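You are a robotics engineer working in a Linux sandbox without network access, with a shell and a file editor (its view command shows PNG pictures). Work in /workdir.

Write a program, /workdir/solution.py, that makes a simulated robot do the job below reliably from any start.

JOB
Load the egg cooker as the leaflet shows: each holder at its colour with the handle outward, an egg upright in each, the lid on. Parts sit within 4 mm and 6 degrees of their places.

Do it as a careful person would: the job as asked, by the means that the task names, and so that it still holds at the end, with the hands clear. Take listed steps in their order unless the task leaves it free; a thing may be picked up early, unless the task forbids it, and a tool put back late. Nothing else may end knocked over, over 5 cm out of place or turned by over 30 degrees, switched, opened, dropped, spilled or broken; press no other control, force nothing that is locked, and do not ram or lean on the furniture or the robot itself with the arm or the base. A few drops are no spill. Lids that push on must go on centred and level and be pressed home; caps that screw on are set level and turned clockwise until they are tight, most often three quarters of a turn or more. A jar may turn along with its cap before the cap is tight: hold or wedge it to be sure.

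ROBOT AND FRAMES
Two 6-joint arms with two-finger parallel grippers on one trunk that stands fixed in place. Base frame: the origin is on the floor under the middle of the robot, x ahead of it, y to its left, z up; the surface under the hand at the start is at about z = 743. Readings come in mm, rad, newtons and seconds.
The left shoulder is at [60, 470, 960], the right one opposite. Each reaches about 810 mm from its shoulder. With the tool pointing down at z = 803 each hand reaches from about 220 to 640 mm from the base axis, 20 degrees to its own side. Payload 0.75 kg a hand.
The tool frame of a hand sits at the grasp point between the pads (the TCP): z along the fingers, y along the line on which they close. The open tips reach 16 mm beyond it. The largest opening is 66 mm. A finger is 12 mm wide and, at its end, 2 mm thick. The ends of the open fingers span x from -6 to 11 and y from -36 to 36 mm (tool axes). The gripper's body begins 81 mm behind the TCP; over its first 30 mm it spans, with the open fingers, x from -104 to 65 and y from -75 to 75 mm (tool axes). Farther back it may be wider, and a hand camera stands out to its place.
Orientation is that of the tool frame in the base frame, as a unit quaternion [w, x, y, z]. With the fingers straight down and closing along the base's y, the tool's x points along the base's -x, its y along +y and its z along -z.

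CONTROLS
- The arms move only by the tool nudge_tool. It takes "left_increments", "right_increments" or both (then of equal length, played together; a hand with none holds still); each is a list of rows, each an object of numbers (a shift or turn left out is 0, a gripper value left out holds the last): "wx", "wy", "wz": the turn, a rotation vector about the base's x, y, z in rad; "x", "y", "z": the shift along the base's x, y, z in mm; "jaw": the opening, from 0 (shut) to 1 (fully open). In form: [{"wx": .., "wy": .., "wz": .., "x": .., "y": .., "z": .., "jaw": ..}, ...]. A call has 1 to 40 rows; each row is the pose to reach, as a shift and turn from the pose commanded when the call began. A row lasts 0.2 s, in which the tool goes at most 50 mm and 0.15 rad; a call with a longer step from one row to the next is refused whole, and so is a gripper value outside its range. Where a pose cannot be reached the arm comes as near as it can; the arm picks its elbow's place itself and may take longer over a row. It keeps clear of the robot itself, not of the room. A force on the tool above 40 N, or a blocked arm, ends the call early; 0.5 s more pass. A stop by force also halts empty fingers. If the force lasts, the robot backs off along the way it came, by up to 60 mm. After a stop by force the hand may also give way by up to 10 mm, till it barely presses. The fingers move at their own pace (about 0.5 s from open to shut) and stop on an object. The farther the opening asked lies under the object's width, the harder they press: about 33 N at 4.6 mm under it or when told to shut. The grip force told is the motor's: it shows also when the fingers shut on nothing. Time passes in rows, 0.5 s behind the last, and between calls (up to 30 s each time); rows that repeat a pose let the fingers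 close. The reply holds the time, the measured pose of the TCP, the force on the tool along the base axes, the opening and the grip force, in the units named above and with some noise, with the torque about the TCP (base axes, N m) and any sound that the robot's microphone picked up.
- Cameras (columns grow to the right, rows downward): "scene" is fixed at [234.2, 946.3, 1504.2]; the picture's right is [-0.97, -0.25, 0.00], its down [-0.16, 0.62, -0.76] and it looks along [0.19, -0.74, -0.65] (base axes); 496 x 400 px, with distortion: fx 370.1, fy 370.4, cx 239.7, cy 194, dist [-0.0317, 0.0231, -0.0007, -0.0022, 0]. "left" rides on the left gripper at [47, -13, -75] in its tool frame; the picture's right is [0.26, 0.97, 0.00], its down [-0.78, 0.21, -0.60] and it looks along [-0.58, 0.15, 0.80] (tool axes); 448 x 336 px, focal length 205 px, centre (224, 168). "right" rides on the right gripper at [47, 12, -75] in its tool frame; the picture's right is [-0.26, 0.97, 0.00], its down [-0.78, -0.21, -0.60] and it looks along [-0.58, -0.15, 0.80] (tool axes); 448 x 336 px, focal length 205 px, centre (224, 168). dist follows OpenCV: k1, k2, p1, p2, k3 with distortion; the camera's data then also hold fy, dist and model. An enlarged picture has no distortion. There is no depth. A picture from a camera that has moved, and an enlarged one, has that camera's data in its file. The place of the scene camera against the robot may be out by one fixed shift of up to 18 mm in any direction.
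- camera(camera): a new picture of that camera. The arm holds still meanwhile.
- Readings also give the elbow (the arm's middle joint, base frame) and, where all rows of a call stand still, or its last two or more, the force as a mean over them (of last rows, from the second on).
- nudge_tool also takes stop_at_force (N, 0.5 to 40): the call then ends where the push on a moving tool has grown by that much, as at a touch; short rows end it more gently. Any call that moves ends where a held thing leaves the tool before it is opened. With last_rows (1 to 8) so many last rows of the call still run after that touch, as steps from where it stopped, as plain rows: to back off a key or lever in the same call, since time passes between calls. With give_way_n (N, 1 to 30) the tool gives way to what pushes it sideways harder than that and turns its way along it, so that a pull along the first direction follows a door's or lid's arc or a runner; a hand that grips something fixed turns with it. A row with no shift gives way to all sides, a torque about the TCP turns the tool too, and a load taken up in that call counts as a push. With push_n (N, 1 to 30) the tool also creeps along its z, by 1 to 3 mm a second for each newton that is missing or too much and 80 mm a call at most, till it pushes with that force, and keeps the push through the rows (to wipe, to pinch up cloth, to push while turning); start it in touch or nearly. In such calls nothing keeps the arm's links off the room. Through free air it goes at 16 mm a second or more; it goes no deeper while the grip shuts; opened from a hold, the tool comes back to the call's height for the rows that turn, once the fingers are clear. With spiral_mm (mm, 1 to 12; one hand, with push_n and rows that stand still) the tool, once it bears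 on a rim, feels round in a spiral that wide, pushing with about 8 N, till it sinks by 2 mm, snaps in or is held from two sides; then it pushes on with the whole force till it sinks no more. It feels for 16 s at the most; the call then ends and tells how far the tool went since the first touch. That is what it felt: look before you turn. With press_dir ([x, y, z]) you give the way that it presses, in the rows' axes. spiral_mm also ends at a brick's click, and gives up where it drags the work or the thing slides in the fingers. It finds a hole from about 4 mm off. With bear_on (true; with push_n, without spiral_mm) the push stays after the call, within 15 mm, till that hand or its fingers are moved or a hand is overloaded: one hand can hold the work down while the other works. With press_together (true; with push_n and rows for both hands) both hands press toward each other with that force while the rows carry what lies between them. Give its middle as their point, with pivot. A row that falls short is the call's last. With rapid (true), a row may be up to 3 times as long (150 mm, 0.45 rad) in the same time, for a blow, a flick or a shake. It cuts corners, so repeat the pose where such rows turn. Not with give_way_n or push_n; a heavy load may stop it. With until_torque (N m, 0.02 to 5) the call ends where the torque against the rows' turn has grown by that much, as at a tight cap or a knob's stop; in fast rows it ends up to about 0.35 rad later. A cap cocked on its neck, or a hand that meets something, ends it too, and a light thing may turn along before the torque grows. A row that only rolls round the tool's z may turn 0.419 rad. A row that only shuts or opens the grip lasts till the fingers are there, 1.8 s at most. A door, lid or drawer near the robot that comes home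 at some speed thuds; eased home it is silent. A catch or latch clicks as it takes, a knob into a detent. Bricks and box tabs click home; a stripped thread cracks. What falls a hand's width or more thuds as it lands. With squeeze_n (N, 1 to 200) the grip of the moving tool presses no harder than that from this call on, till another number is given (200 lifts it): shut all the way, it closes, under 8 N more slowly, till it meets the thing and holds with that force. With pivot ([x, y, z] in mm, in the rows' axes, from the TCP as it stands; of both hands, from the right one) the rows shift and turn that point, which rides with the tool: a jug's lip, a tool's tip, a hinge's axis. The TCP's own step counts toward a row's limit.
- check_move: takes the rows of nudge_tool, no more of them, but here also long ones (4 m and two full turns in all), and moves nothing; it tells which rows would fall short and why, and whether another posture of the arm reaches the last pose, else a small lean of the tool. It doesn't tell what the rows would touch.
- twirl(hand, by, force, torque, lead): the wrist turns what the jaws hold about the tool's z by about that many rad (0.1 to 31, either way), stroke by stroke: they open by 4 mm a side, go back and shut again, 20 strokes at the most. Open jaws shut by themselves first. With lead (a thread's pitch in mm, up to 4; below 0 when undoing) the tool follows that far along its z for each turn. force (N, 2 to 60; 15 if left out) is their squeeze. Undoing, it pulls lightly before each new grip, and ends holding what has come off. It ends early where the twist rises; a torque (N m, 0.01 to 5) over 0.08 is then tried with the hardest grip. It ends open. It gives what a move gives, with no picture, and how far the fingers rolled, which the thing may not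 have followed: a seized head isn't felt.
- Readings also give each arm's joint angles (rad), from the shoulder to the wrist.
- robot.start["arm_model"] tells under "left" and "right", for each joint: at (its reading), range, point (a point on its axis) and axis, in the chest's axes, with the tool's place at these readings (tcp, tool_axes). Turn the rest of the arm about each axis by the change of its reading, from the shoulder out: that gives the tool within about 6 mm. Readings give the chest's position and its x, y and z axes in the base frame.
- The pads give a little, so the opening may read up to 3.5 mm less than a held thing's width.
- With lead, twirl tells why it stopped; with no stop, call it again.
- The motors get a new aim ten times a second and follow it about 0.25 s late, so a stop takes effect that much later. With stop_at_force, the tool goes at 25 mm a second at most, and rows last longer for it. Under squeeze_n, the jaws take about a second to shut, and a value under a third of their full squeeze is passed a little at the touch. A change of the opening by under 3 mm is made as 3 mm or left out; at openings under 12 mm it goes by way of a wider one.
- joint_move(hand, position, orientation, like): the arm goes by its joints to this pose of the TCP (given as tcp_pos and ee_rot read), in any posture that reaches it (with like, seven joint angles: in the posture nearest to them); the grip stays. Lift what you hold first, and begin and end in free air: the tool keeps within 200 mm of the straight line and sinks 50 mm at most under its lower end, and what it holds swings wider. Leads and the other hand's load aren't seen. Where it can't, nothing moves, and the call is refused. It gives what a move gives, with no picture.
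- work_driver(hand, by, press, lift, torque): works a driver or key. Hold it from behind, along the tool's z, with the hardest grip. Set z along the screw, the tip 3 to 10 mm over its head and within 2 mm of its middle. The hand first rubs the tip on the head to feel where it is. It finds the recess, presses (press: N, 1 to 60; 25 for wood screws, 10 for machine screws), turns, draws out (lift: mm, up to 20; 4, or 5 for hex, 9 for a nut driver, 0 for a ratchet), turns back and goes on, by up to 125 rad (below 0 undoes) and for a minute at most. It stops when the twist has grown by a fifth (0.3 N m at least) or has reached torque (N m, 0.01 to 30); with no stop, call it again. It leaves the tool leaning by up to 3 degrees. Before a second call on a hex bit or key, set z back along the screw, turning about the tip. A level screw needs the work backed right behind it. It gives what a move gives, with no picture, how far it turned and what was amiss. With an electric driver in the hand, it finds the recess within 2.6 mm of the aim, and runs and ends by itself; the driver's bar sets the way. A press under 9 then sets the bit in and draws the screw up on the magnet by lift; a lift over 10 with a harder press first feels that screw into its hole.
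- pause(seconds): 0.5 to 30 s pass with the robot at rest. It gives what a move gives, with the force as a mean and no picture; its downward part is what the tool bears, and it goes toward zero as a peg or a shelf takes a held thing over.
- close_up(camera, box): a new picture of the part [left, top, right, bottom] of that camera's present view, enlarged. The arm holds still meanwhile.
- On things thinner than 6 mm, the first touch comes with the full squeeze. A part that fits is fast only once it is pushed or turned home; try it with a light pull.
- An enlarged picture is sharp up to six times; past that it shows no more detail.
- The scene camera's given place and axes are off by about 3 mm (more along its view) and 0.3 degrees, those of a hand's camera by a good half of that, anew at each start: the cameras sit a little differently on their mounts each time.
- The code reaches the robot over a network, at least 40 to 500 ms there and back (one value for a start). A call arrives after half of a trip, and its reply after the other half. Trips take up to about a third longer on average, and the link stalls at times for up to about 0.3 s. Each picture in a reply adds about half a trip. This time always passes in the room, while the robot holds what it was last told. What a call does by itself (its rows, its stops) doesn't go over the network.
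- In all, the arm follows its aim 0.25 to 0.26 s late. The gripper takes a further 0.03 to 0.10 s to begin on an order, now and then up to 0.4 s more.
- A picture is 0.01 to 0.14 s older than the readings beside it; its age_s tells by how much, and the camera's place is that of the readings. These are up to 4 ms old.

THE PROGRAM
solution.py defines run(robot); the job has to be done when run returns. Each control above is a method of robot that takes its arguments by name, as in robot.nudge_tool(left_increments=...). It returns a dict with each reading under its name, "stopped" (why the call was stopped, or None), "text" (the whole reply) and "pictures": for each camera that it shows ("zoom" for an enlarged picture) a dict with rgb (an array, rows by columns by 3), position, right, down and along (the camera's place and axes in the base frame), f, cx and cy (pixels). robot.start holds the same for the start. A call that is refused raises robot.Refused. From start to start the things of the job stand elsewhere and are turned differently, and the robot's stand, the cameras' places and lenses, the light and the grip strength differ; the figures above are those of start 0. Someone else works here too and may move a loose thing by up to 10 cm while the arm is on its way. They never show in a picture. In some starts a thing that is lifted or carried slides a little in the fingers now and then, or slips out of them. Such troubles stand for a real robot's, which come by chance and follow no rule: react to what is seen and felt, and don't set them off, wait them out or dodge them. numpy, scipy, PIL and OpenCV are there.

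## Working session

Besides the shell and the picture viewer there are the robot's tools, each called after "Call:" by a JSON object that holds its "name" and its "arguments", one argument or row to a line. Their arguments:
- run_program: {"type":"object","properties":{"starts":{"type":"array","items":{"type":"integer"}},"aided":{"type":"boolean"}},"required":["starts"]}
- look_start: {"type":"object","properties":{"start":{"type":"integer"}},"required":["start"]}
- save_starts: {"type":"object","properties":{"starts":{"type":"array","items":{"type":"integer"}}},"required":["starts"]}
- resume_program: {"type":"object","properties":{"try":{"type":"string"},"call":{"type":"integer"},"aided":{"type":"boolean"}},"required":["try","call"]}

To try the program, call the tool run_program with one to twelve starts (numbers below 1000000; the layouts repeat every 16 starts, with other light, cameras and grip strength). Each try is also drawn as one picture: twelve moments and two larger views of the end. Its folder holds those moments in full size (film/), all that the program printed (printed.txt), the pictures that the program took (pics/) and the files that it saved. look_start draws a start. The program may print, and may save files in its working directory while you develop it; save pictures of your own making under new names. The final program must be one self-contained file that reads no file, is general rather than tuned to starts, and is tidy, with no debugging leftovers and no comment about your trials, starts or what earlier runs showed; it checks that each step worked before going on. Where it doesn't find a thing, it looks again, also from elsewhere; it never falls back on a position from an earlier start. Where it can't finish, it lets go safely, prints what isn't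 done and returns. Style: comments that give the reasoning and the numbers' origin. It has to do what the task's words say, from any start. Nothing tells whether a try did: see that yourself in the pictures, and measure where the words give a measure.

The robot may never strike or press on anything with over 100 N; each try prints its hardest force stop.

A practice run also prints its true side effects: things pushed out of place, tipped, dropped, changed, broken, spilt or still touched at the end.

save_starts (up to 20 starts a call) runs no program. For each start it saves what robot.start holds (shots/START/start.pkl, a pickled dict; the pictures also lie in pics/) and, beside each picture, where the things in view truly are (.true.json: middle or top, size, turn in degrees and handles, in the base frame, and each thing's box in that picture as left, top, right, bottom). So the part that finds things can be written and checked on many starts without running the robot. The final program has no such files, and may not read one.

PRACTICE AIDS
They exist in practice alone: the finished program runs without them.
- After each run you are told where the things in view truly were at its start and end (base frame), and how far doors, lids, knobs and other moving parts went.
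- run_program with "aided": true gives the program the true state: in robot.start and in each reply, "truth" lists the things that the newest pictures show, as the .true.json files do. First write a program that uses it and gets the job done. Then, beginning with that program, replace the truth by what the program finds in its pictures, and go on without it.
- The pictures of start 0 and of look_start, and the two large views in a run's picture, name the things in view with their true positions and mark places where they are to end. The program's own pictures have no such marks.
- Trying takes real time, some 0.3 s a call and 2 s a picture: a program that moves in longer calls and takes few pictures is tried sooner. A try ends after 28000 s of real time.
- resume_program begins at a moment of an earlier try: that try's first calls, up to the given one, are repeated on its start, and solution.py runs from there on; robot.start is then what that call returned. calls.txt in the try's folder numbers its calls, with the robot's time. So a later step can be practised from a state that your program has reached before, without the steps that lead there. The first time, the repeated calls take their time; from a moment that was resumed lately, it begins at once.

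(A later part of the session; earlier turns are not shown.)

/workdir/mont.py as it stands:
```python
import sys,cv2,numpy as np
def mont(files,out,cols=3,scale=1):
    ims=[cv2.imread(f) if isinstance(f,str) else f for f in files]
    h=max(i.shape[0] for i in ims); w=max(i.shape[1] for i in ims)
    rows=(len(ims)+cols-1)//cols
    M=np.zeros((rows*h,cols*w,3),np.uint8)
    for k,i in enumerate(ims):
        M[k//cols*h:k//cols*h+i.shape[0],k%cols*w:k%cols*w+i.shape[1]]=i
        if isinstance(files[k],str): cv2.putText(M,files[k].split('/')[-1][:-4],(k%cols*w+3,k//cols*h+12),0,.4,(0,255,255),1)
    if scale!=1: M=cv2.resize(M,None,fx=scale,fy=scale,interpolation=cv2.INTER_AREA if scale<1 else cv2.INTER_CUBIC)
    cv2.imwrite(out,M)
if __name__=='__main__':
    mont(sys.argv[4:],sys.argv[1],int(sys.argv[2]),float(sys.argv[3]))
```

View /workdir/v/a.png

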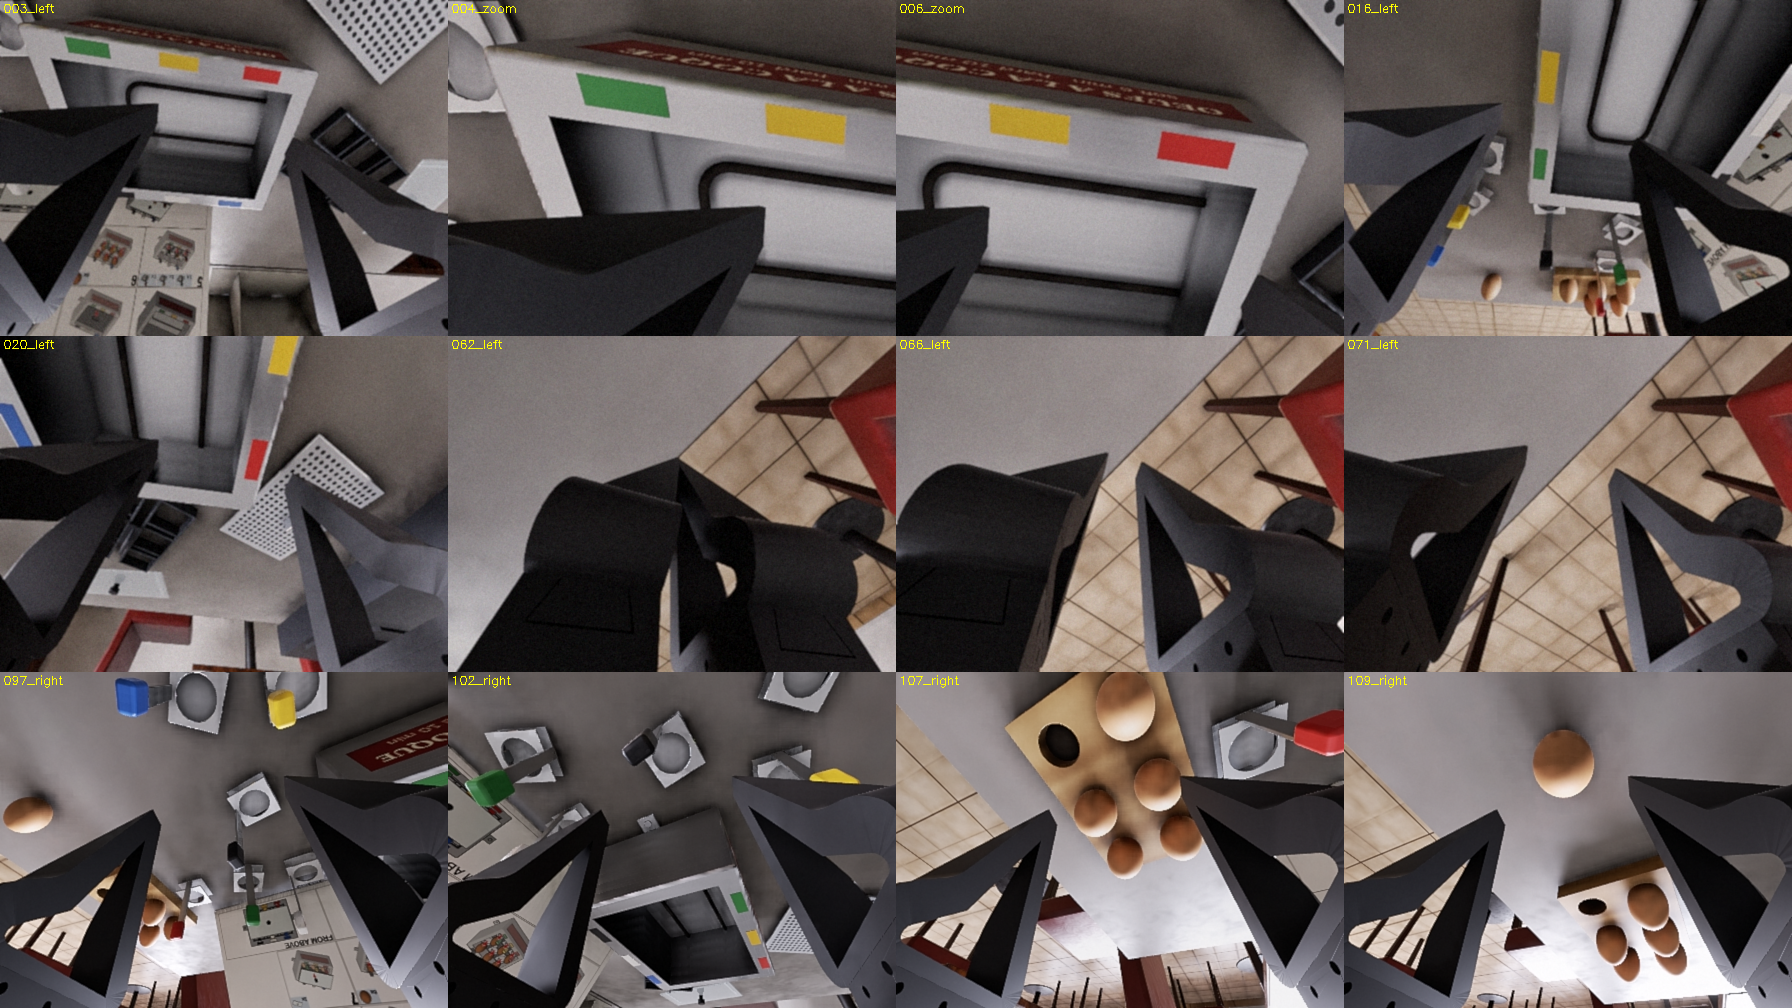

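```bash
cd /workdir/runs/005_start3/pics; python3 /workdir/mont.py /workdir/v/a.png 4 .95 010_zoom.png 017_zoom.png 021_zoom.png 024_zoom.png 040_zoom.png 042_zoom.png 050_zoom.png 055_zoom.png
```

```text
(no output)
```

View /workdir/v/a.png

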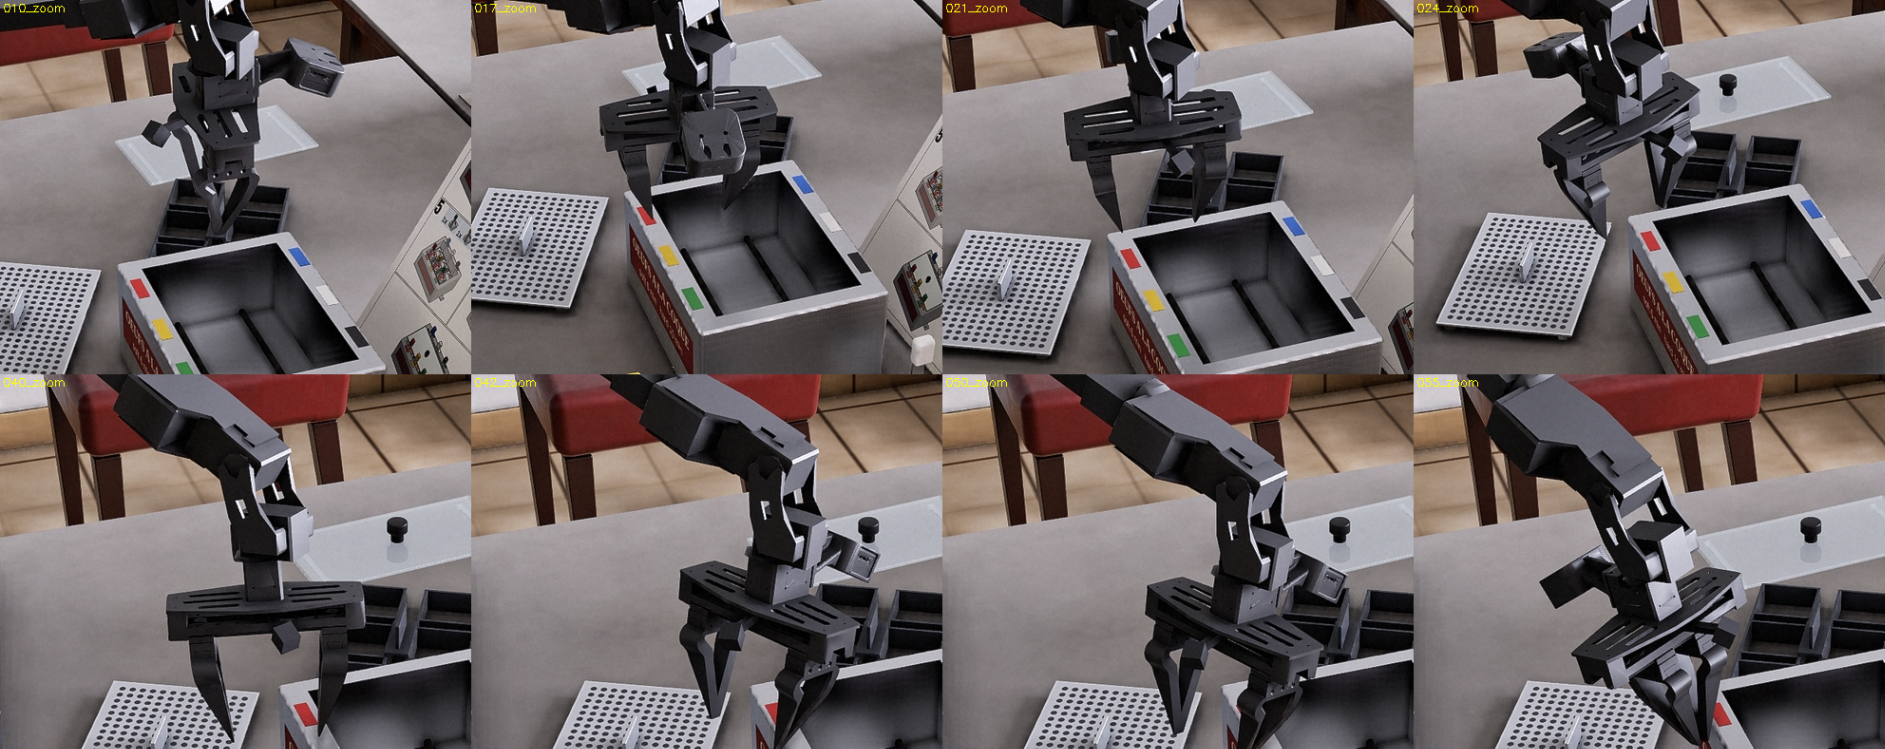

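```bash
cd /workdir; cat > dev/u.py <<'E'
import json,cv2,numpy as np,pickle,glob,sys
sys.path.insert(0,'/workdir');sys.path.insert(0,'/workdir/dev')
from mont import mont
from base0 import proj,quat2R,rv,logR,tool
np.set_printoptions(precision=2,suppress=True,linewidth=160)
def load(f):
    p={k:(np.array(v) if isinstance(v,list) else v) for k,v in json.load(open(f[:-4]+'.json')).items()}
    p['rgb']=cv2.imread(f)[:,:,::-1].copy();return p
def ray(p,u):
    d=p['right']*(u[0]-p['cx'])/p['f']+p['down']*(u[1]-p['cy'])/p.get('fy',p['f'])+p['along'];return d
def onz(p,u,z):
    d=ray(p,u);return p['position']+d*(z-p['position'][2])/d[2]
def height(p,ub,ut,z0):
    B=onz(p,ub,z0);d=ray(p,ut);t=(B-p['position'])[:2]@d[:2]/(d[:2]@d[:2]);return (p['position']+t*d)[2]-z0
def crop(f,box,s,out=None):
    im=cv2.imread(f) if isinstance(f,str) else f
    x0,y0,x1,y1=box;c=cv2.resize(im[y0:y1,x0:x1],None,fx=s,fy=s,interpolation=cv2.INTER_CUBIC)
    if out: cv2.imwrite(out,c)
    return c
E
python3 -c "
import sys;sys.path.insert(0,'dev')
from u import *
d='runs/003_start3/pics/'
def M(k):
    return lambda x,y:np.array([x/1.2-496*(k%3),y/1.2-394*(k//3)])
p=load(d+'007_zoom.png');m=M(0)
c=[onz(p,m(*u),748) for u in [(197,67),(531,94),(424,399),(56,363)]];print('guard',np.mean(c,0),[np.linalg.norm(c[i]-c[i-1]) for i in range(4)])
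print('fin',height(p,m(291,256),m(288,208),748),np.linalg.norm(onz(p,m(288,208),772)-onz(p,m(313,147),772)))
p=load(d+'006_zoom.png');m=M(5)
h=height(p,m(1392,925),m(1395,800),738);print('h',h)
c=[onz(p,m(*u),738+h) for u in [(1395,800),(1668,717),(1530,538),(1279,597)]];print(np.mean(c,0),[np.linalg.norm(c[i]-c[i-1]) for i in range(4)],c[0]-c[3])
c=[onz(p,m(*u),738+h) for u in [(1415,770),(1619,708),(1504,556),(1314,601)]];print(np.mean(c,0),[np.linalg.norm(c[i]-c[i-1]) for i in range(4)])
c=[onz(p,m(*u),738+h) for u in [(1312,620),(1346,680),(1381,742),(1543,575),(1584,631),(1627,690)]];print(np.array(c),np.linalg.norm(c[0]-c[1]),np.linalg.norm(c[0]-c[3]))
p=load(d+'008_zoom.png');m=M(1)
print('holder plate h',height(p,m(783,402),m(783,373),738),'knob bottom',height(p,m(727,392),m(719,260),738))
p=load(d+'010_zoom.png');m=M(3)
h=height(p,m(188,890),m(182,867),738);print('board',h)
c=[onz(p,m(*u),738+h) for u in [(182,867),(547,728),(47,655)]];print(np.linalg.norm(c[0]-c[1]),np.linalg.norm(c[0]-c[2]),np.linalg.norm(onz(p,m(175,790),738+h)-onz(p,m(254,788),738+h)))
p=load(d+'001_zoom.png');m=M(0)
print('leaflet',onz(p,m(298,470),738),onz(p,m(454,420),738))
"

```

```text
guard [321.54 259.02 748.  ] [np.float64(202.52809320287236), np.float64(140.5536295236722), np.float64(204.31313338236637), np.float64(141.14130516118615)]
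fin 22.608628362898912 41.513110124137874
h 103.68573979997916
[532.53  90.41 841.69] [np.float64(235.98972623806506), np.float64(193.7110925948241), np.float64(227.56910365208208), np.float64(192.45072526898687)] [  35.89 -233.25    0.  ]
[529.72  93.61 841.69] [np.float64(199.58213982660754), np.float64(146.43899353045913), np.float64(192.37816775639425), np.float64(144.68650129177917)]
[[438.37 153.01 841.69]
 [448.92  80.17 841.69]
 [458.94  10.41 841.69]
 [606.22 175.98 841.69]
 [616.5  103.81 841.69]
 [626.44  33.19 841.69]] 73.59846634246199 169.41755734464553
holder plate h 18.001595599766233 knob bottom 79.41285936882718
board 16.32381106389778
205.27199575977028 132.24709841358234 37.8227731473258
leaflet [ 745.16 -260.67  738.  ] [ 929.22 -227.2   738.  ]
```

```bash
cd /workdir; cat > dev/base1.py <<'E'
import numpy as np, pickle, cv2
from scipy.spatial.transform import Rotation as Rot
def quat2R(q): return Rot.from_quat([q[1],q[2],q[3],q[0]]).as_matrix()
def rv(v): return Rot.from_rotvec(v).as_matrix()
def logR(R): return Rot.from_matrix(R).as_rotvec()
def Rz(a): c,s=np.cos(a),np.sin(a); return np.array([[c,-s,0],[s,c,0],[0,0,1.]])
def Ry(a): c,s=np.cos(a),np.sin(a); return np.array([[c,0,s],[0,1.,0],[-s,0,c]])
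DOWN=np.diag([-1.,1,-1])
SH={'left':np.array([60,470,960.]),'right':np.array([60,-470,960.])}
SG={'left':np.array([-1,1,1,-1,1,-1.]),'right':np.ones(6)}
L1,L2,L3,BEND=305.85,300.0,199.75,0.1960
def fk(h,q):
    A=Rz(q[0]);F=A@Ry(q[1]+q[2]);R=F@Rz(q[3])@Ry(q[4])@Rz(q[5])
    return SH[h]+L1*(A@Ry(q[1]+BEND))[:,2]+L2*F[:,2]+L3*R[:,2],R
def ik(h,p,R,maxr=600):
    w=np.array(p)-L3*R[:,2]-SH[h];d=np.linalg.norm(w)
    if d>maxr: return None
    a=np.arctan2(w[1],w[0]);e=np.arccos((d*d-L1*L1-L2*L2)/(2*L1*L2))
    u=np.arctan2(np.hypot(w[0],w[1]),w[2])-np.arctan2(L2*np.sin(e),L1+L2*np.cos(e))
    W=(Rz(a)@Ry(u+e)).T@R
    q=np.array([a,u-BEND,e+BEND,np.arctan2(W[1,2],W[0,2]),np.arccos(W[2,2]),np.arctan2(W[2,1],-W[2,0])])
    if q[1]>1.19 or q[4]>2.15 or abs(q[5])>3 or abs(q[3])>2: return None
    return q
def tool(yaw,tilt=0,az=0):
    a=np.radians(az)
    return rv(np.radians(tilt)*np.array([np.sin(a),-np.cos(a),0]))@rv([0,0,np.radians(yaw)])@DOWN
def proj(p,X):
    X=np.atleast_2d(X)-p['position']
    x=X@p['right'];y=X@p['down'];z=X@p['along']
    x=x/z;y=y/z
    if p.get('dist') is not None:
        k1,k2,p1,p2,k3=p['dist'];r=x*x+y*y;g=1+k1*r+k2*r*r+k3*r**3
        x,y=x*g+2*p1*x*y+p2*(r+2*x*x),y*g+p1*(r+2*y*y)+2*p2*x*y
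    return np.c_[p['f']*x+p['cx'],p.get('fy',p['f'])*y+p['cy']]
def joints(r,h): return np.array(r[h+'_joint angles'])[[0,1,3,4,5,6]]*SG[h]
class Ex:
    def __init__(s,robot):
        s.r=robot;s.last=robot.start;s.log=[('start',robot.start)];s.v=False
        s.q={h:joints(s.last,h) for h in SH}
        for h in SH:
            p,R=fk(h,s.q[h]);p=p+[0,0,15]-.03*(p-SH[h])*[1,1,0];x=Rot.from_matrix(R).as_quat()
            s.last=robot.joint_move(hand=h,position=[float(a) for a in p],orientation=[float(a) for a in x[[3,0,1,2]]]);s.q[h]=ik(h,p,R,606)
    def goq(s,h,q,jaw=None,step=40,rot=.13,hold=2,**kw):
        q=np.array(q,float);q0=s.q[h]
        if np.abs(q-q0).sum()>2.8:
            s.goq(h,(q+q0)/2,jaw,step,rot,0);return s.goq(h,q,jaw,step,rot,hold,**kw)
        p0,R0=fk(h,q0)
        for n in range(1,39):
            P=[fk(h,q0+(q-q0)*i/n) for i in range(n+1)]
            if all(np.linalg.norm(a[0]-b[0])<step and np.linalg.norm(logR(b[1]@R0.T)-logR(a[1]@R0.T))<rot for a,b in zip(P,P[1:])): break
        rows=[]
        for p,R in P[1:]+[P[-1]]*hold:
            row=dict(zip(['x','y','z','wx','wy','wz'],map(float,np.r_[p-p0,logR(R@R0.T)])))
            if jaw is not None: row['jaw']=jaw
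            rows.append(row)
        r=s.r.nudge_tool(**{h+'_increments':rows},**kw);s.last=r
        s.q[h]=q
        odd=[l for l in r['text'].split('\n') if 'reach' in l or 'stopped' in l or 'sound' in l]
        if r['stopped']: s.q[h]=ik(h,np.array(r[h+'_tcp_pos']),quat2R(r[h+'_ee_rot']),606)
        if s.v or odd: print('go',h,np.round(p),'err',np.round(np.array(r[h+'_tcp_pos'])-p,1),np.round(1000*(joints(r,h)-q)),'F',r[h+'_wrist_force'],'w',r[h+'_width'],odd)
        s.log.append(('go',dict(r,hand=h,q=q)))
        return r
    def go(s,h,p,R,**kw):
        q=ik(h,p,R)
        if q is None: print('unreachable',p);return None
        return s.goq(h,q,**kw)
    def pic(s,c,tag=''):
        r=s.r.camera(camera=c);s.log.append(('pic',dict(r,cam=c,tag=tag,q=dict(s.q),state={k:v for k,v in s.last.items() if k!='pictures'})));return r
    def zoom(s,c,box,tag=''):
        r=s.r.close_up(camera=c,box=[int(b) for b in box]);s.log.append(('zoom',dict(r,cam=c,tag=tag,box=box,q=dict(s.q),state={k:v for k,v in s.last.items() if k!='pictures'})));return r
    def szoom(s,X,size,tag=''):
        p=s.r.start['pictures']['scene'];u=proj(p,X)[0];w=max(42,size*p['f']/((np.array(X)-p['position'])@p['along'])/2)
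        u=np.clip(u,[w,w*.8],[496-w,400-w*.8])
        return s.zoom('scene',[u[0]-w,u[1]-w*.8,u[0]+w,u[1]+w*.8],tag)
    def save(s): pickle.dump(s.log,open('log.pkl','wb'))
E
cat dev/base1.py > solution.py; cat >> solution.py <<'E'
def run(robot):
    e=Ex(robot)
    try:
        T={t['name']:t for t in robot.start['truth']}
        # hand-camera survey from high up
        for h,s in (('left',1),('right',-1)):
            for p,az in (([600,s*130,1060],-s*32),([560,s*420,1060],0)):
                e.go(h,p,tool(az,-12,az)) or e.go(h,np.array(p)-[150,-s*60,0],tool(az,0,az)); e.pic(h,'survey')
            e.goq(h,[s*1.3,-.6,1.9,0,1.5,0])
        e.pic('scene','clear')
        for X in ([520,80,790],[350,400,750],[680,420,750],[520,640,750],[380,-150,790],[620,-150,790],[440,-380,760],[660,-350,760]):
            e.szoom(X,400,'tile')
    finally: e.save()
E
```

```text
(no output)
```

Call:
{"name": "run_program", "arguments": {
  "starts": [0,1,2,3,4,5,6,7],
  "aided": true
}}

```text
start 0: the program ran to its end; ended at 19 s after 21 calls; force stops 0; side effects: none; picture: runs/006_start0/film.png
truly, at the start (base frame, mm): element guard middle [271.0, 272.0, 760.0], turned 39.0 degrees; holder grid middle [564.0, 351.0, 769.0], turned 69.0 degrees; red egg holder middle [641.0, -173.0, 800.0], turned 75.0 degrees; brown egg middle [503.0, -405.0, 777.0], turned -63.0 degrees; yellow egg holder middle [338.0, 41.0, 800.0], turned -119.0 degrees; brown egg middle [533.0, -464.0, 777.0], turned -63.0 degrees; green egg holder middle [552.0, -212.0, 800.0], turned 117.0 degrees; brown egg middle [562.0, -375.0, 777.0], turned -63.0 degrees; blue egg holder middle [464.0, -261.0, 800.0], turned -83.0 degrees; brown egg middle [592.0, -434.0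, 777.0], turned -63.0 degrees; white egg holder middle [590.0, -53.0, 800.0], turned -50.0 degrees; brown egg middle [774.0, -271.0, 771.0], turned -164.0 degrees; black egg holder middle [364.0, -203.0, 800.0], turned 152.0 degrees; brown egg middle [700.0, -253.0, 771.0], turned -104.0 degrees; cooker lid middle [667.0, 592.0, 759.0], turned -176.0 degrees
truly, at the end (base frame, mm): element guard middle [271.0, 272.0, 760.0], turned 39.0 degrees; holder grid middle [564.0, 351.0, 769.0], turned 69.0 degrees; red egg holder middle [641.0, -173.0, 800.0], turned 75.0 degrees; brown egg middle [503.0, -405.0, 777.0], turned -63.0 degrees; yellow egg holder middle [338.0, 41.0, 800.0], turned -119.0 degrees; brown egg middle [533.0, -464.0, 777.0], turned -63.0 degrees; green egg holder middle [552.0, -212.0, 800.0], turned 117.0 degrees; brown egg middle [562.0, -375.0, 777.0], turned -63.0 degrees; blue egg holder middle [464.0, -261.0, 800.0], turned -83.0 degrees; brown egg middle [592.0, -434.0, 777.0], turned -63.0 degrees; white egg holder middle [590.0, -53.0, 800.0], turned -50.0 degrees; brown egg middle [774.0, -271.0, 771.0], turned -164.0 degrees; black egg holder middle [364.0, -203.0, 800.0], turned 152.0 degrees; brown egg middle [700.0, -253.0, 771.0], turned -104.0 degrees; cooker lid middle [667.0, 592.0, 759.0], turned -176.0 degrees
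unreachable [600, 130, 1060]
unreachable [560, 420, 1060]
unreachable [600, -130, 1060]
unreachable [560, -420, 1060]

start 1: the program ran to its end; ended at 24 s after 22 calls; force stops 0; side effects: none; picture: runs/006_start1/film.png
truly, at the start (base frame, mm): element guard middle [301.0, 368.0, 748.0], turned 134.0 degrees; holder grid middle [568.0, 422.0, 757.0], turned 104.0 degrees; red egg holder middle [676.0, -178.0, 788.0], turned 98.0 degrees; brown egg middle [593.0, -279.0, 765.0], turned -79.0 degrees; yellow egg holder middle [412.0, -63.0, 788.0], turned 84.0 degrees; brown egg middle [605.0, -344.0, 765.0], turned -79.0 degrees; green egg holder middle [527.0, -121.0, 788.0], turned 105.0 degrees; brown egg middle [657.0, -266.0, 765.0], turned -79.0 degrees; blue egg holder middle [461.0, -259.0, 788.0], turned -79.0 degrees; brown egg middle [599.0, -434.0, 759.0], turned -138.0 degrees; white egg holder middle [600.0, -62.0, 788.0], turned -101.0 degrees; brown egg middle [722.0, -253.0, 765.0], turned -79.0 degrees; black egg holder middle [327.0, -150.0, 788.0], turned 52.0 degrees; brown egg middle [735.0, -318.0, 765.0], turned -79.0 degrees; cooker lid middle [314.0, 619.0, 747.0], turned -9.0 degrees
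truly, at the end (base frame, mm): element guard middle [301.0, 368.0, 748.0], turned 134.0 degrees; holder grid middle [568.0, 422.0, 757.0], turned 104.0 degrees; red egg holder middle [676.0, -178.0, 788.0], turned 98.0 degrees; brown egg middle [593.0, -279.0, 765.0], turned -79.0 degrees; yellow egg holder middle [412.0, -63.0, 788.0], turned 84.0 degrees; brown egg middle [605.0, -344.0, 765.0], turned -79.0 degrees; green egg holder middle [527.0, -121.0, 788.0], turned 105.0 degrees; brown egg middle [657.0, -266.0, 765.0], turned -79.0 degrees; blue egg holder middle [461.0, -259.0, 788.0], turned -79.0 degrees; brown egg middle [599.0, -434.0, 759.0], turned -138.0 degrees; white egg holder middle [600.0, -62.0, 788.0], turned -101.0 degrees; brown egg middle [722.0, -253.0, 765.0], turned -79.0 degrees; black egg holder middle [327.0, -150.0, 788.0], turned 52.0 degrees; brown egg middle [735.0, -318.0, 765.0], turned -79.0 degrees; cooker lid middle [314.0, 619.0, 747.0], turned -9.0 degrees
unreachable [600, 130, 1060]
unreachable [560, 420, 1060]
unreachable [600, -130, 1060]
unreachable [560, -420, 1060]

start 2: the program ran to its end; ended at 22 s after 22 calls; force stops 0; side effects: none; picture: runs/006_start2/film.png
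truly, at the start (base frame, mm): element guard middle [362.0, 441.0, 761.0], turned 1.0 degrees; holder grid middle [782.0, 425.0, 770.0], turned -94.0 degrees; red egg holder middle [611.0, -190.0, 801.0], turned 75.0 degrees; brown egg middle [520.0, -278.0, 778.0], turned -94.0 degrees; yellow egg holder middle [397.0, 9.0, 801.0], turned 114.0 degrees; brown egg middle [515.0, -343.0, 778.0], turned -94.0 degrees; green egg holder middle [621.0, -104.0, 801.0], turned 97.0 degrees; brown egg middle [586.0, -282.0, 778.0], turned -94.0 degrees; blue egg holder middle [426.0, -223.0, 801.0], turned -109.0 degrees; brown egg middle [581.0, -348.0, 778.0], turned -94.0 degrees; white egg holder middle [494.0, -35.0, 801.0], turned -95.0 degrees; brown egg middle [773.0, -265.0, 772.0], turned -6.0 degrees; black egg holder middle [474.0, -136.0, 801.0], turned -48.0 degrees; brown egg middle [778.0, -331.0, 772.0], turned 101.0 degrees; cooker lid middle [741.0, 623.0, 760.0], turned 7.0 degrees
truly, at the end (base frame, mm): element guard middle [362.0, 441.0, 761.0], turned 1.0 degrees; holder grid middle [782.0, 425.0, 770.0], turned -94.0 degrees; red egg holder middle [611.0, -190.0, 801.0], turned 75.0 degrees; brown egg middle [520.0, -278.0, 778.0], turned -94.0 degrees; yellow egg holder middle [397.0, 9.0, 801.0], turned 114.0 degrees; brown egg middle [515.0, -343.0, 778.0], turned -94.0 degrees; green egg holder middle [621.0, -104.0, 801.0], turned 97.0 degrees; brown egg middle [586.0, -282.0, 778.0], turned -94.0 degrees; blue egg holder middle [426.0, -223.0, 801.0], turned -109.0 degrees; brown egg middle [581.0, -348.0, 778.0], turned -94.0 degrees; white egg holder middle [494.0, -35.0, 801.0], turned -95.0 degrees; brown egg middle [773.0, -265.0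, 772.0], turned -6.0 degrees; black egg holder middle [474.0, -136.0, 801.0], turned -48.0 degrees; brown egg middle [778.0, -331.0, 772.0], turned 101.0 degrees; cooker lid middle [741.0, 623.0, 760.0], turned 7.0 degrees
unreachable [600, 130, 1060]
unreachable [560, 420, 1060]
unreachable [600, -130, 1060]
unreachable [560, -420, 1060]

start 3: the program ran to its end; ended at 31 s after 22 calls; force stops 0; side effects: none; picture: runs/006_start3/film.png
truly, at the start (base frame, mm): element guard middle [311.0, 236.0, 755.0], turned -110.0 degrees; holder grid middle [552.0, 350.0, 764.0], turned -111.0 degrees; red egg holder middle [637.0, -292.0, 795.0], turned 96.0 degrees; brown egg middle [582.0, -388.0, 773.0], turned -79.0 degrees; yellow egg holder middle [371.0, -92.0, 795.0], turned -179.0 degrees; brown egg middle [412.0, -437.0, 767.0], turned -95.0 degrees; green egg holder middle [621.0, -183.0, 795.0], turned 77.0 degrees; brown egg middle [647.0, -375.0, 773.0], turned -79.0 degrees; blue egg holder middle [352.0, -182.0, 795.0], turned 152.0 degrees; brown egg middle [660.0, -439.0, 773.0], turned -79.0 degrees; white egg holder middle [626.0, -94.0, 795.0], turned -170.0 degrees; brown egg middle [712.0, -362.0, 773.0], turned -79.0 degrees; black egg holder middle [479.0, -151.0, 795.0], turned -163.0 degrees; brown egg middle [725.0, -426.0, 773.0], turned -79.0 degrees; cooker lid middle [593.0, 563.0, 754.0], turned 13.0 degrees
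truly, at the end (base frame, mm): element guard middle [311.0, 236.0, 755.0], turned -110.0 degrees; holder grid middle [552.0, 350.0, 764.0], turned -111.0 degrees; red egg holder middle [637.0, -292.0, 795.0], turned 96.0 degrees; brown egg middle [582.0, -388.0, 773.0], turned -79.0 degrees; yellow egg holder middle [371.0, -92.0, 795.0], turned -179.0 degrees; brown egg middle [412.0, -437.0, 767.0], turned -95.0 degrees; green egg holder middle [621.0, -183.0, 795.0], turned 77.0 degrees; brown egg middle [647.0, -375.0, 773.0], turned -79.0 degrees; blue egg holder middle [352.0, -182.0, 795.0], turned 152.0 degrees; brown egg middle [660.0, -439.0, 773.0], turned -79.0 degrees; white egg holder middle [626.0, -94.0, 795.0], turned -170.0 degrees; brown egg middle [712.0, -362.0, 773.0], turned -79.0 degrees; black egg holder middle [479.0, -151.0, 795.0], turned -163.0 degrees; brown egg middle [725.0, -426.0, 773.0], turned -79.0 degrees; cooker lid middle [593.0, 563.0, 754.0], turned 13.0 degrees
unreachable [600, 130, 1060]
unreachable [560, 420, 1060]
unreachable [600, -130, 1060]
unreachable [560, -420, 1060]

start 4: the program ran to its end; ended at 24 s after 21 calls; force stops 0; side effects: none; picture: runs/006_start4/film.png
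truly, at the start (base frame, mm): element guard middle [458.0, 383.0, 760.0], turned 16.0 degrees; holder grid middle [691.0, 413.0, 769.0], turned -70.0 degrees; red egg holder middle [629.0, -208.0, 800.0], turned 98.0 degrees; brown egg middle [534.0, -316.0, 777.0], turned -82.0 degrees; yellow egg holder middle [391.0, -81.0, 800.0], turned 145.0 degrees; brown egg middle [643.0, -453.0, 771.0], turned 69.0 degrees; green egg holder middle [521.0, -107.0, 800.0], turned -54.0 degrees; brown egg middle [599.0, -306.0, 777.0], turned -82.0 degrees; blue egg holder middle [506.0, -233.0, 800.0], turned 120.0 degrees; brown egg middle [609.0, -372.0, 777.0], turned -82.0 degrees; white egg holder middle [626.0, -65.0, 800.0], turned -84.0 degrees; brown egg middle [665.0, -297.0, 777.0], turned -82.0 degrees; black egg holder middle [389.0, -190.0, 800.0], turned 78.0 degrees; brown egg middle [783.0, -377.0, 771.0], turned -17.0 degrees; cooker lid middle [454.0, 615.0, 759.0], turned 30.0 degrees; egg board middle [604.0, -339.0, 753.0], turned -82.0 degrees
truly, at the end (base frame, mm): element guard middle [458.0, 383.0, 760.0], turned 16.0 degrees; holder grid middle [691.0, 413.0, 769.0], turned -70.0 degrees; red egg holder middle [629.0, -208.0, 800.0], turned 98.0 degrees; brown egg middle [534.0, -316.0, 777.0], turned -82.0 degrees; yellow egg holder middle [391.0, -81.0, 800.0], turned 145.0 degrees; brown egg middle [643.0, -453.0, 771.0], turned 69.0 degrees; green egg holder middle [521.0, -107.0, 800.0], turned -54.0 degrees; brown egg middle [599.0, -306.0, 777.0], turned -82.0 degrees; blue egg holder middle [506.0, -233.0, 800.0], turned 120.0 degrees; brown egg middle [609.0, -372.0, 777.0], turned -82.0 degrees; white egg holder middle [626.0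, -65.0, 800.0], turned -84.0 degrees; brown egg middle [665.0, -297.0, 777.0], turned -82.0 degrees; black egg holder middle [389.0, -190.0, 800.0], turned 78.0 degrees; brown egg middle [783.0, -377.0, 771.0], turned -17.0 degrees; cooker lid middle [454.0, 615.0, 759.0], turned 30.0 degrees
unreachable [600, 130, 1060]
unreachable [560, 420, 1060]
unreachable [600, -130, 1060]
unreachable [560, -420, 1060]

start 5: the program ran to its end; ended at 24 s after 22 calls; force stops 0; side effects: none; picture: runs/006_start5/film.png
truly, at the start (base frame, mm): element guard middle [394.0, 415.0, 761.0], turned 84.0 degrees; holder grid middle [784.0, 405.0, 770.0], turned 21.0 degrees; red egg holder middle [563.0, -200.0, 801.0], turned 80.0 degrees; brown egg middle [369.0, -207.0, 772.0], turned -80.0 degrees; yellow egg holder middle [385.0, -75.0, 801.0], turned 104.0 degrees; brown egg middle [444.0, -275.0, 772.0], turned 35.0 degrees; green egg holder middle [616.0, -109.0, 801.0], turned -19.0 degrees; brown egg middle [627.0, -308.0, 778.0], turned -75.0 degrees; blue egg holder middle [459.0, -187.0, 801.0], turned 5.0 degrees; brown egg middle [644.0, -372.0, 778.0], turned -75.0 degrees; white egg holder middle [616.0, -24.0, 801.0], turned 88.0 degrees; brown egg middle [690.0, -291.0, 778.0], turned -75.0 degrees; black egg holder middle [350.0, 42.0, 801.0], turned -58.0 degrees; brown egg middle [708.0, -354.0, 778.0], turned -75.0 degrees; cooker lid middle [676.0, 653.0, 760.0], turned -5.0 degrees
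truly, at the end (base frame, mm): element guard middle [394.0, 415.0, 761.0], turned 84.0 degrees; holder grid middle [784.0, 405.0, 770.0], turned 21.0 degrees; red egg holder middle [563.0, -200.0, 801.0], turned 80.0 degrees; brown egg middle [369.0, -207.0, 772.0], turned -80.0 degrees; yellow egg holder middle [385.0, -75.0, 801.0], turned 104.0 degrees; brown egg middle [444.0, -275.0, 772.0], turned 35.0 degrees; green egg holder middle [616.0, -109.0, 801.0], turned -19.0 degrees; brown egg middle [627.0, -308.0, 778.0], turned -75.0 degrees; blue egg holder middle [459.0, -187.0, 801.0], turned 5.0 degrees; brown egg middle [644.0, -372.0, 778.0], turned -75.0 degrees; white egg holder middle [616.0, -24.0, 801.0], turned 88.0 degrees; brown egg middle [690.0, -291.0, 778.0], turned -75.0 degrees; black egg holder middle [350.0, 42.0, 801.0], turned -58.0 degrees; brown egg middle [708.0, -354.0, 778.0], turned -75.0 degrees; cooker lid middle [676.0, 653.0, 760.0], turned -5.0 degrees
unreachable [600, 130, 1060]
unreachable [560, 420, 1060]
unreachable [600, -130, 1060]
unreachable [560, -420, 1060]

start 6: the program ran to its end; ended at 23 s after 22 calls; force stops 0; side effects: none; picture: runs/006_start6/film.png
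truly, at the start (base frame, mm): element guard middle [458.0, 400.0, 748.0], turned -114.0 degrees; holder grid middle [747.0, 425.0, 757.0], turned -158.0 degrees; red egg holder middle [595.0, -194.0, 788.0], turned 101.0 degrees; brown egg middle [547.0, -299.0, 766.0], turned -84.0 degrees; yellow egg holder middle [364.0, 39.0, 788.0], turned -138.0 degrees; brown egg middle [470.0, -420.0, 760.0], turned 153.0 degrees; green egg holder middle [585.0, -119.0, 788.0], turned 94.0 degrees; brown egg middle [613.0, -291.0, 766.0], turned -84.0 degrees; blue egg holder middle [450.0, -252.0, 788.0], turned -92.0 degrees; brown egg middle [631.0, -436.0, 760.0], turned 13.0 degrees; white egg holder middle [617.0, -37.0, 788.0], turned 124.0 degrees; brown egg middle [678.0, -284.0, 766.0], turned -84.0 degrees; black egg holder middle [399.0, -98.0, 788.0], turned -96.0 degrees; brown egg middle [774.0, -363.0, 760.0], turned -60.0 degrees; cooker lid middle [408.0, 620.0, 747.0], turned 0.0 degrees
truly, at the end (base frame, mm): element guard middle [458.0, 400.0, 748.0], turned -114.0 degrees; holder grid middle [747.0, 425.0, 757.0], turned -158.0 degrees; red egg holder middle [595.0, -194.0, 788.0], turned 101.0 degrees; brown egg middle [547.0, -299.0, 766.0], turned -84.0 degrees; yellow egg holder middle [364.0, 39.0, 788.0], turned -138.0 degrees; brown egg middle [470.0, -420.0, 760.0], turned 153.0 degrees; green egg holder middle [585.0, -119.0, 788.0], turned 94.0 degrees; brown egg middle [613.0, -291.0, 766.0], turned -84.0 degrees; blue egg holder middle [450.0, -252.0, 788.0], turned -92.0 degrees; brown egg middle [631.0, -436.0, 760.0], turned 13.0 degrees; white egg holder middle [617.0, -37.0, 788.0], turned 124.0 degrees; brown egg middle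 [678.0, -284.0, 766.0], turned -84.0 degrees; black egg holder middle [399.0, -98.0, 788.0], turned -96.0 degrees; brown egg middle [774.0, -363.0, 760.0], turned -60.0 degrees; cooker lid middle [408.0, 620.0, 747.0], turned 0.0 degrees
unreachable [600, 130, 1060]
unreachable [560, 420, 1060]
unreachable [600, -130, 1060]
unreachable [560, -420, 1060]

start 7: the program ran to its end; ended at 19 s after 21 calls; force stops 0; side effects: none; picture: runs/006_start7/film.png
truly, at the start (base frame, mm): element guard middle [427.0, 406.0, 763.0], turned 128.0 degrees; holder grid middle [809.0, 417.0, 772.0], turned -91.0 degrees; red egg holder middle [658.0, -187.0, 803.0], turned 68.0 degrees; brown egg middle [569.0, -268.0, 781.0], turned -93.0 degrees; yellow egg holder middle [459.0, -51.0, 803.0], turned 20.0 degrees; brown egg middle [522.0, -435.0, 775.0], turned 171.0 degrees; green egg holder middle [566.0, -24.0, 803.0], turned 85.0 degrees; brown egg middle [635.0, -271.0, 781.0], turned -93.0 degrees; blue egg holder middle [400.0, -134.0, 803.0], turned 173.0 degrees; brown egg middle [591.0, -424.0, 775.0], turned -124.0 degrees; white egg holder middle [749.0, 3.0, 803.0], turned -74.0 degrees; brown egg middle [701.0, -275.0, 781.0], turned -93.0 degrees; black egg holder middle [547.0, -119.0, 803.0], turned -117.0 degrees; brown egg middle [779.0, -264.0, 775.0], turned 15.0 degrees; cooker lid middle [571.0, 667.0, 762.0], turned 51.0 degrees
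truly, at the end (base frame, mm): element guard middle [427.0, 406.0, 763.0], turned 128.0 degrees; holder grid middle [809.0, 417.0, 772.0], turned -91.0 degrees; red egg holder middle [658.0, -187.0, 803.0], turned 68.0 degrees; brown egg middle [569.0, -268.0, 781.0], turned -93.0 degrees; yellow egg holder middle [459.0, -51.0, 803.0], turned 20.0 degrees; brown egg middle [522.0, -435.0, 775.0], turned 171.0 degrees; green egg holder middle [566.0, -24.0, 803.0], turned 85.0 degrees; brown egg middle [635.0, -271.0, 781.0], turned -93.0 degrees; blue egg holder middle [400.0, -134.0, 803.0], turned 173.0 degrees; brown egg middle [591.0, -424.0, 775.0], turned -124.0 degrees; white egg holder middle [749.0, 3.0, 803.0], turned -74.0 degrees; brown egg middle [701.0, -275.0, 781.0], turned -93.0 degrees; black egg holder middle [547.0, -119.0, 803.0], turned -117.0 degrees; brown egg middle [779.0, -264.0, 775.0], turned 15.0 degrees; cooker lid middle [571.0, 667.0, 762.0], turned 51.0 degrees
unreachable [600, 130, 1060]
unreachable [560, 420, 1060]
unreachable [600, -130, 1060]
unreachable [560, -420, 1060]
```

```bash
cd /workdir; ls runs
```

```text
002_start1
003_start3
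005_start3
006_start0
006_start1
006_start2
006_start3
006_start4
006_start5
006_start6
006_start7
```

```bash
cd /workdir; ls runs/006_start0/pics/*.png | xargs -n1 basename | tr '\n' ' '; python3 mont.py v/a.png 4 .95 $(ls runs/006_start0/pics/*.png | tail -13 | grep -v scene)
```

```text
000_left.png 000_right.png 000_scene.png 004_left.png 007_left.png 011_right.png 013_right.png 016_scene.png 017_zoom.png 018_zoom.png 019_zoom.png 020_zoom.png 021_zoom.png 022_zoom.png 023_zoom.png 024_zoom.png 
```

View /workdir/v/a.png

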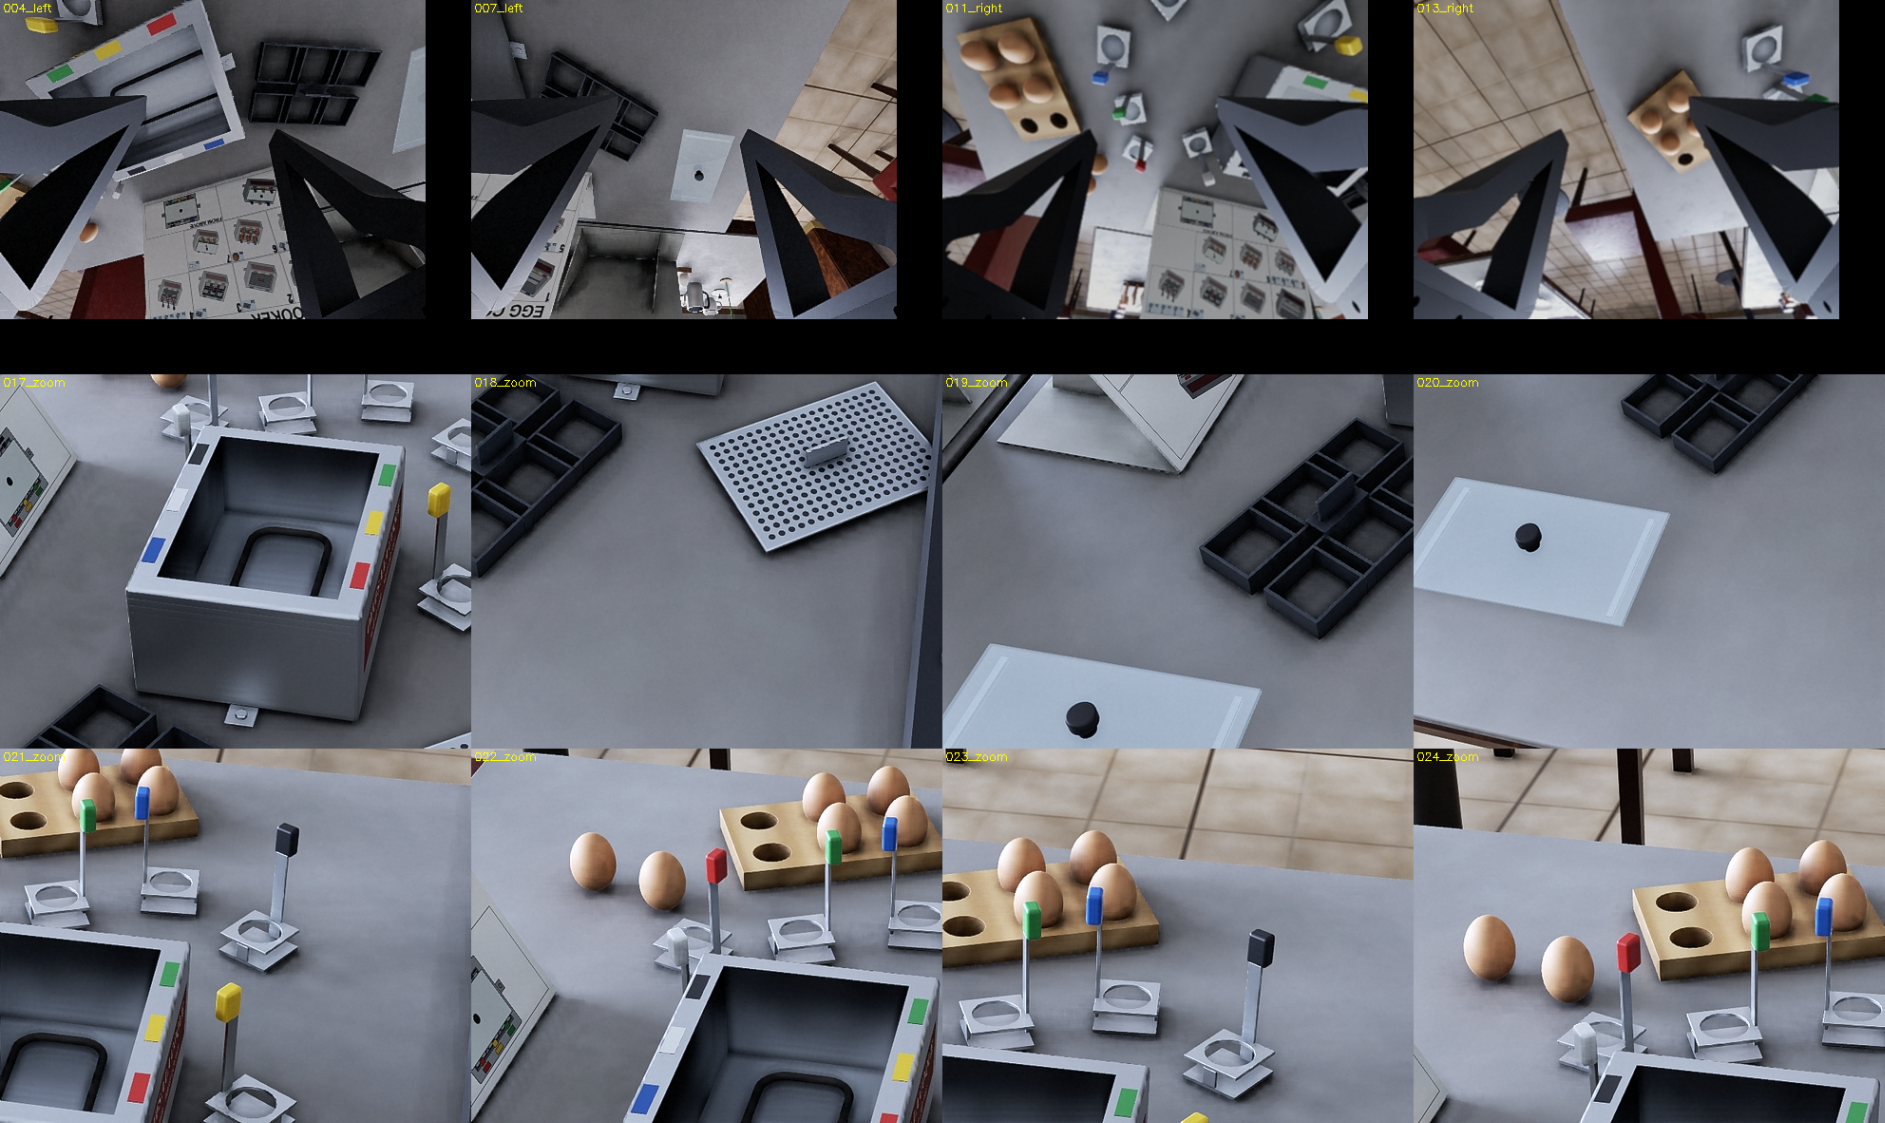

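```bash
cd /workdir; cat dev/base1.py > solution.py; cat >> solution.py <<'E'
def aim(h,X,dist,yaw,tilt,u=(224,75)):
    # tool pose whose hand camera sees X at pixel u
    s=1 if h=='left' else -1
    C=np.array([[.26*s,.97,0],[-.78,.21*s,-.6],[-.58,.15*s,.8]]).T
    d=C@[(u[0]-224)/205,(u[1]-168)/205,1];d/=np.linalg.norm(d)
    az=np.degrees(np.arctan2(X[1]-SH[h][1],X[0]-60))
    R=tool(az+yaw,tilt,az)
    return np.array(X)-R@(np.array([47,-13*s,-75])+dist*d),R
def run(robot):
    e=Ex(robot);rng=np.random.default_rng(1)
    try:
        T={t['name']:t for t in robot.start['truth']}
        first=abs(T['element guard']['centre'][0]-311)<2 and robot.start['pictures']['scene']['position'][2]<1700
        park={'left':[1.3,-.6,1.9,0,1.5,0],'right':[-1.3,-.6,1.9,0,1.5,0]}
        for h in park: e.goq(h,park[h])
        C=np.array([520,70,840.])
        for n,t in T.items():
            if 'brown' not in n: e.szoom(t['centre'],260 if 'egg' not in n else 180,n)
        e.szoom(C-[0,0,40],340,'cooker')
        if first:
            P=np.array([560,-520,1100.]);v=P-robot.start['pictures']['scene']['position'];v/=np.linalg.norm(v)
            z=np.cross([1,0,0],v);z/=np.linalg.norm(z);z*=-np.sign(z[2])
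            e.go('right',[400,-470,1100],tool(0))
            for a,j in ((0,1),(0,0),(90,1),(180,1),(180,.3),(270,1)):
                R=np.c_[v,np.cross(z,v),z]@Rz(np.radians(a))
                if e.go('right',P,R,jaw=j): e.szoom(P-z*75,270,f'hand{a}')
            e.go('right',[400,-470,1100],tool(0),jaw=1)
            for n,h,ds in (('element guard','left',290),('holder grid','left',290),('cooker lid','left',290),('blue egg holder','right',230),('black egg holder','right',230)):
                for yaw,tilt in ((0,0),(90,10),(-90,10),(0,35)):
                    p,R=aim(h,T[n]['centre'],ds,yaw,tilt)
                    if p[2]>900 and p[0]>220 and e.go(h,p,R): e.zoom(h,[112,0,336,168],n)
            for yaw,tilt in ((0,0),(0,50)):
                p,R=aim('right',[412,-437,767],170,yaw,tilt)
                e.go('right',p+[0,0,120],R);e.go('right',p,R);e.zoom('right',[168,33,280,117],'egg')
            e.go('right',[400,-470,1100],tool(0),jaw=1);e.goq('right',park['right'])
        for h in ('left','right'):
            e.go(h,[420,SH[h][1]*.4,1000],tool(0))
            n=0
            while n<30:
                p,R=aim(h,C+np.r_[rng.uniform(-30,30,2),0],rng.uniform(190,300),rng.uniform(-150,150),rng.uniform(0,50),(224,90))
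                R2=rv(rng.normal(0,.15,3));p=C+R2@(p-C);R=R2@R
                q=ik(h,p,R,597)
                if q is None or p[2]<915 or p[0]>580 or (n and abs(q[5]-e.q[h][5])>1.3): continue
                e.goq(h,q);e.pic(h,'cal');n+=1
            e.go(h,[420,SH[h][1]*.4,1000],tool(0));e.goq(h,park[h])
    finally: e.save()
E
```

```text
(no output)
```

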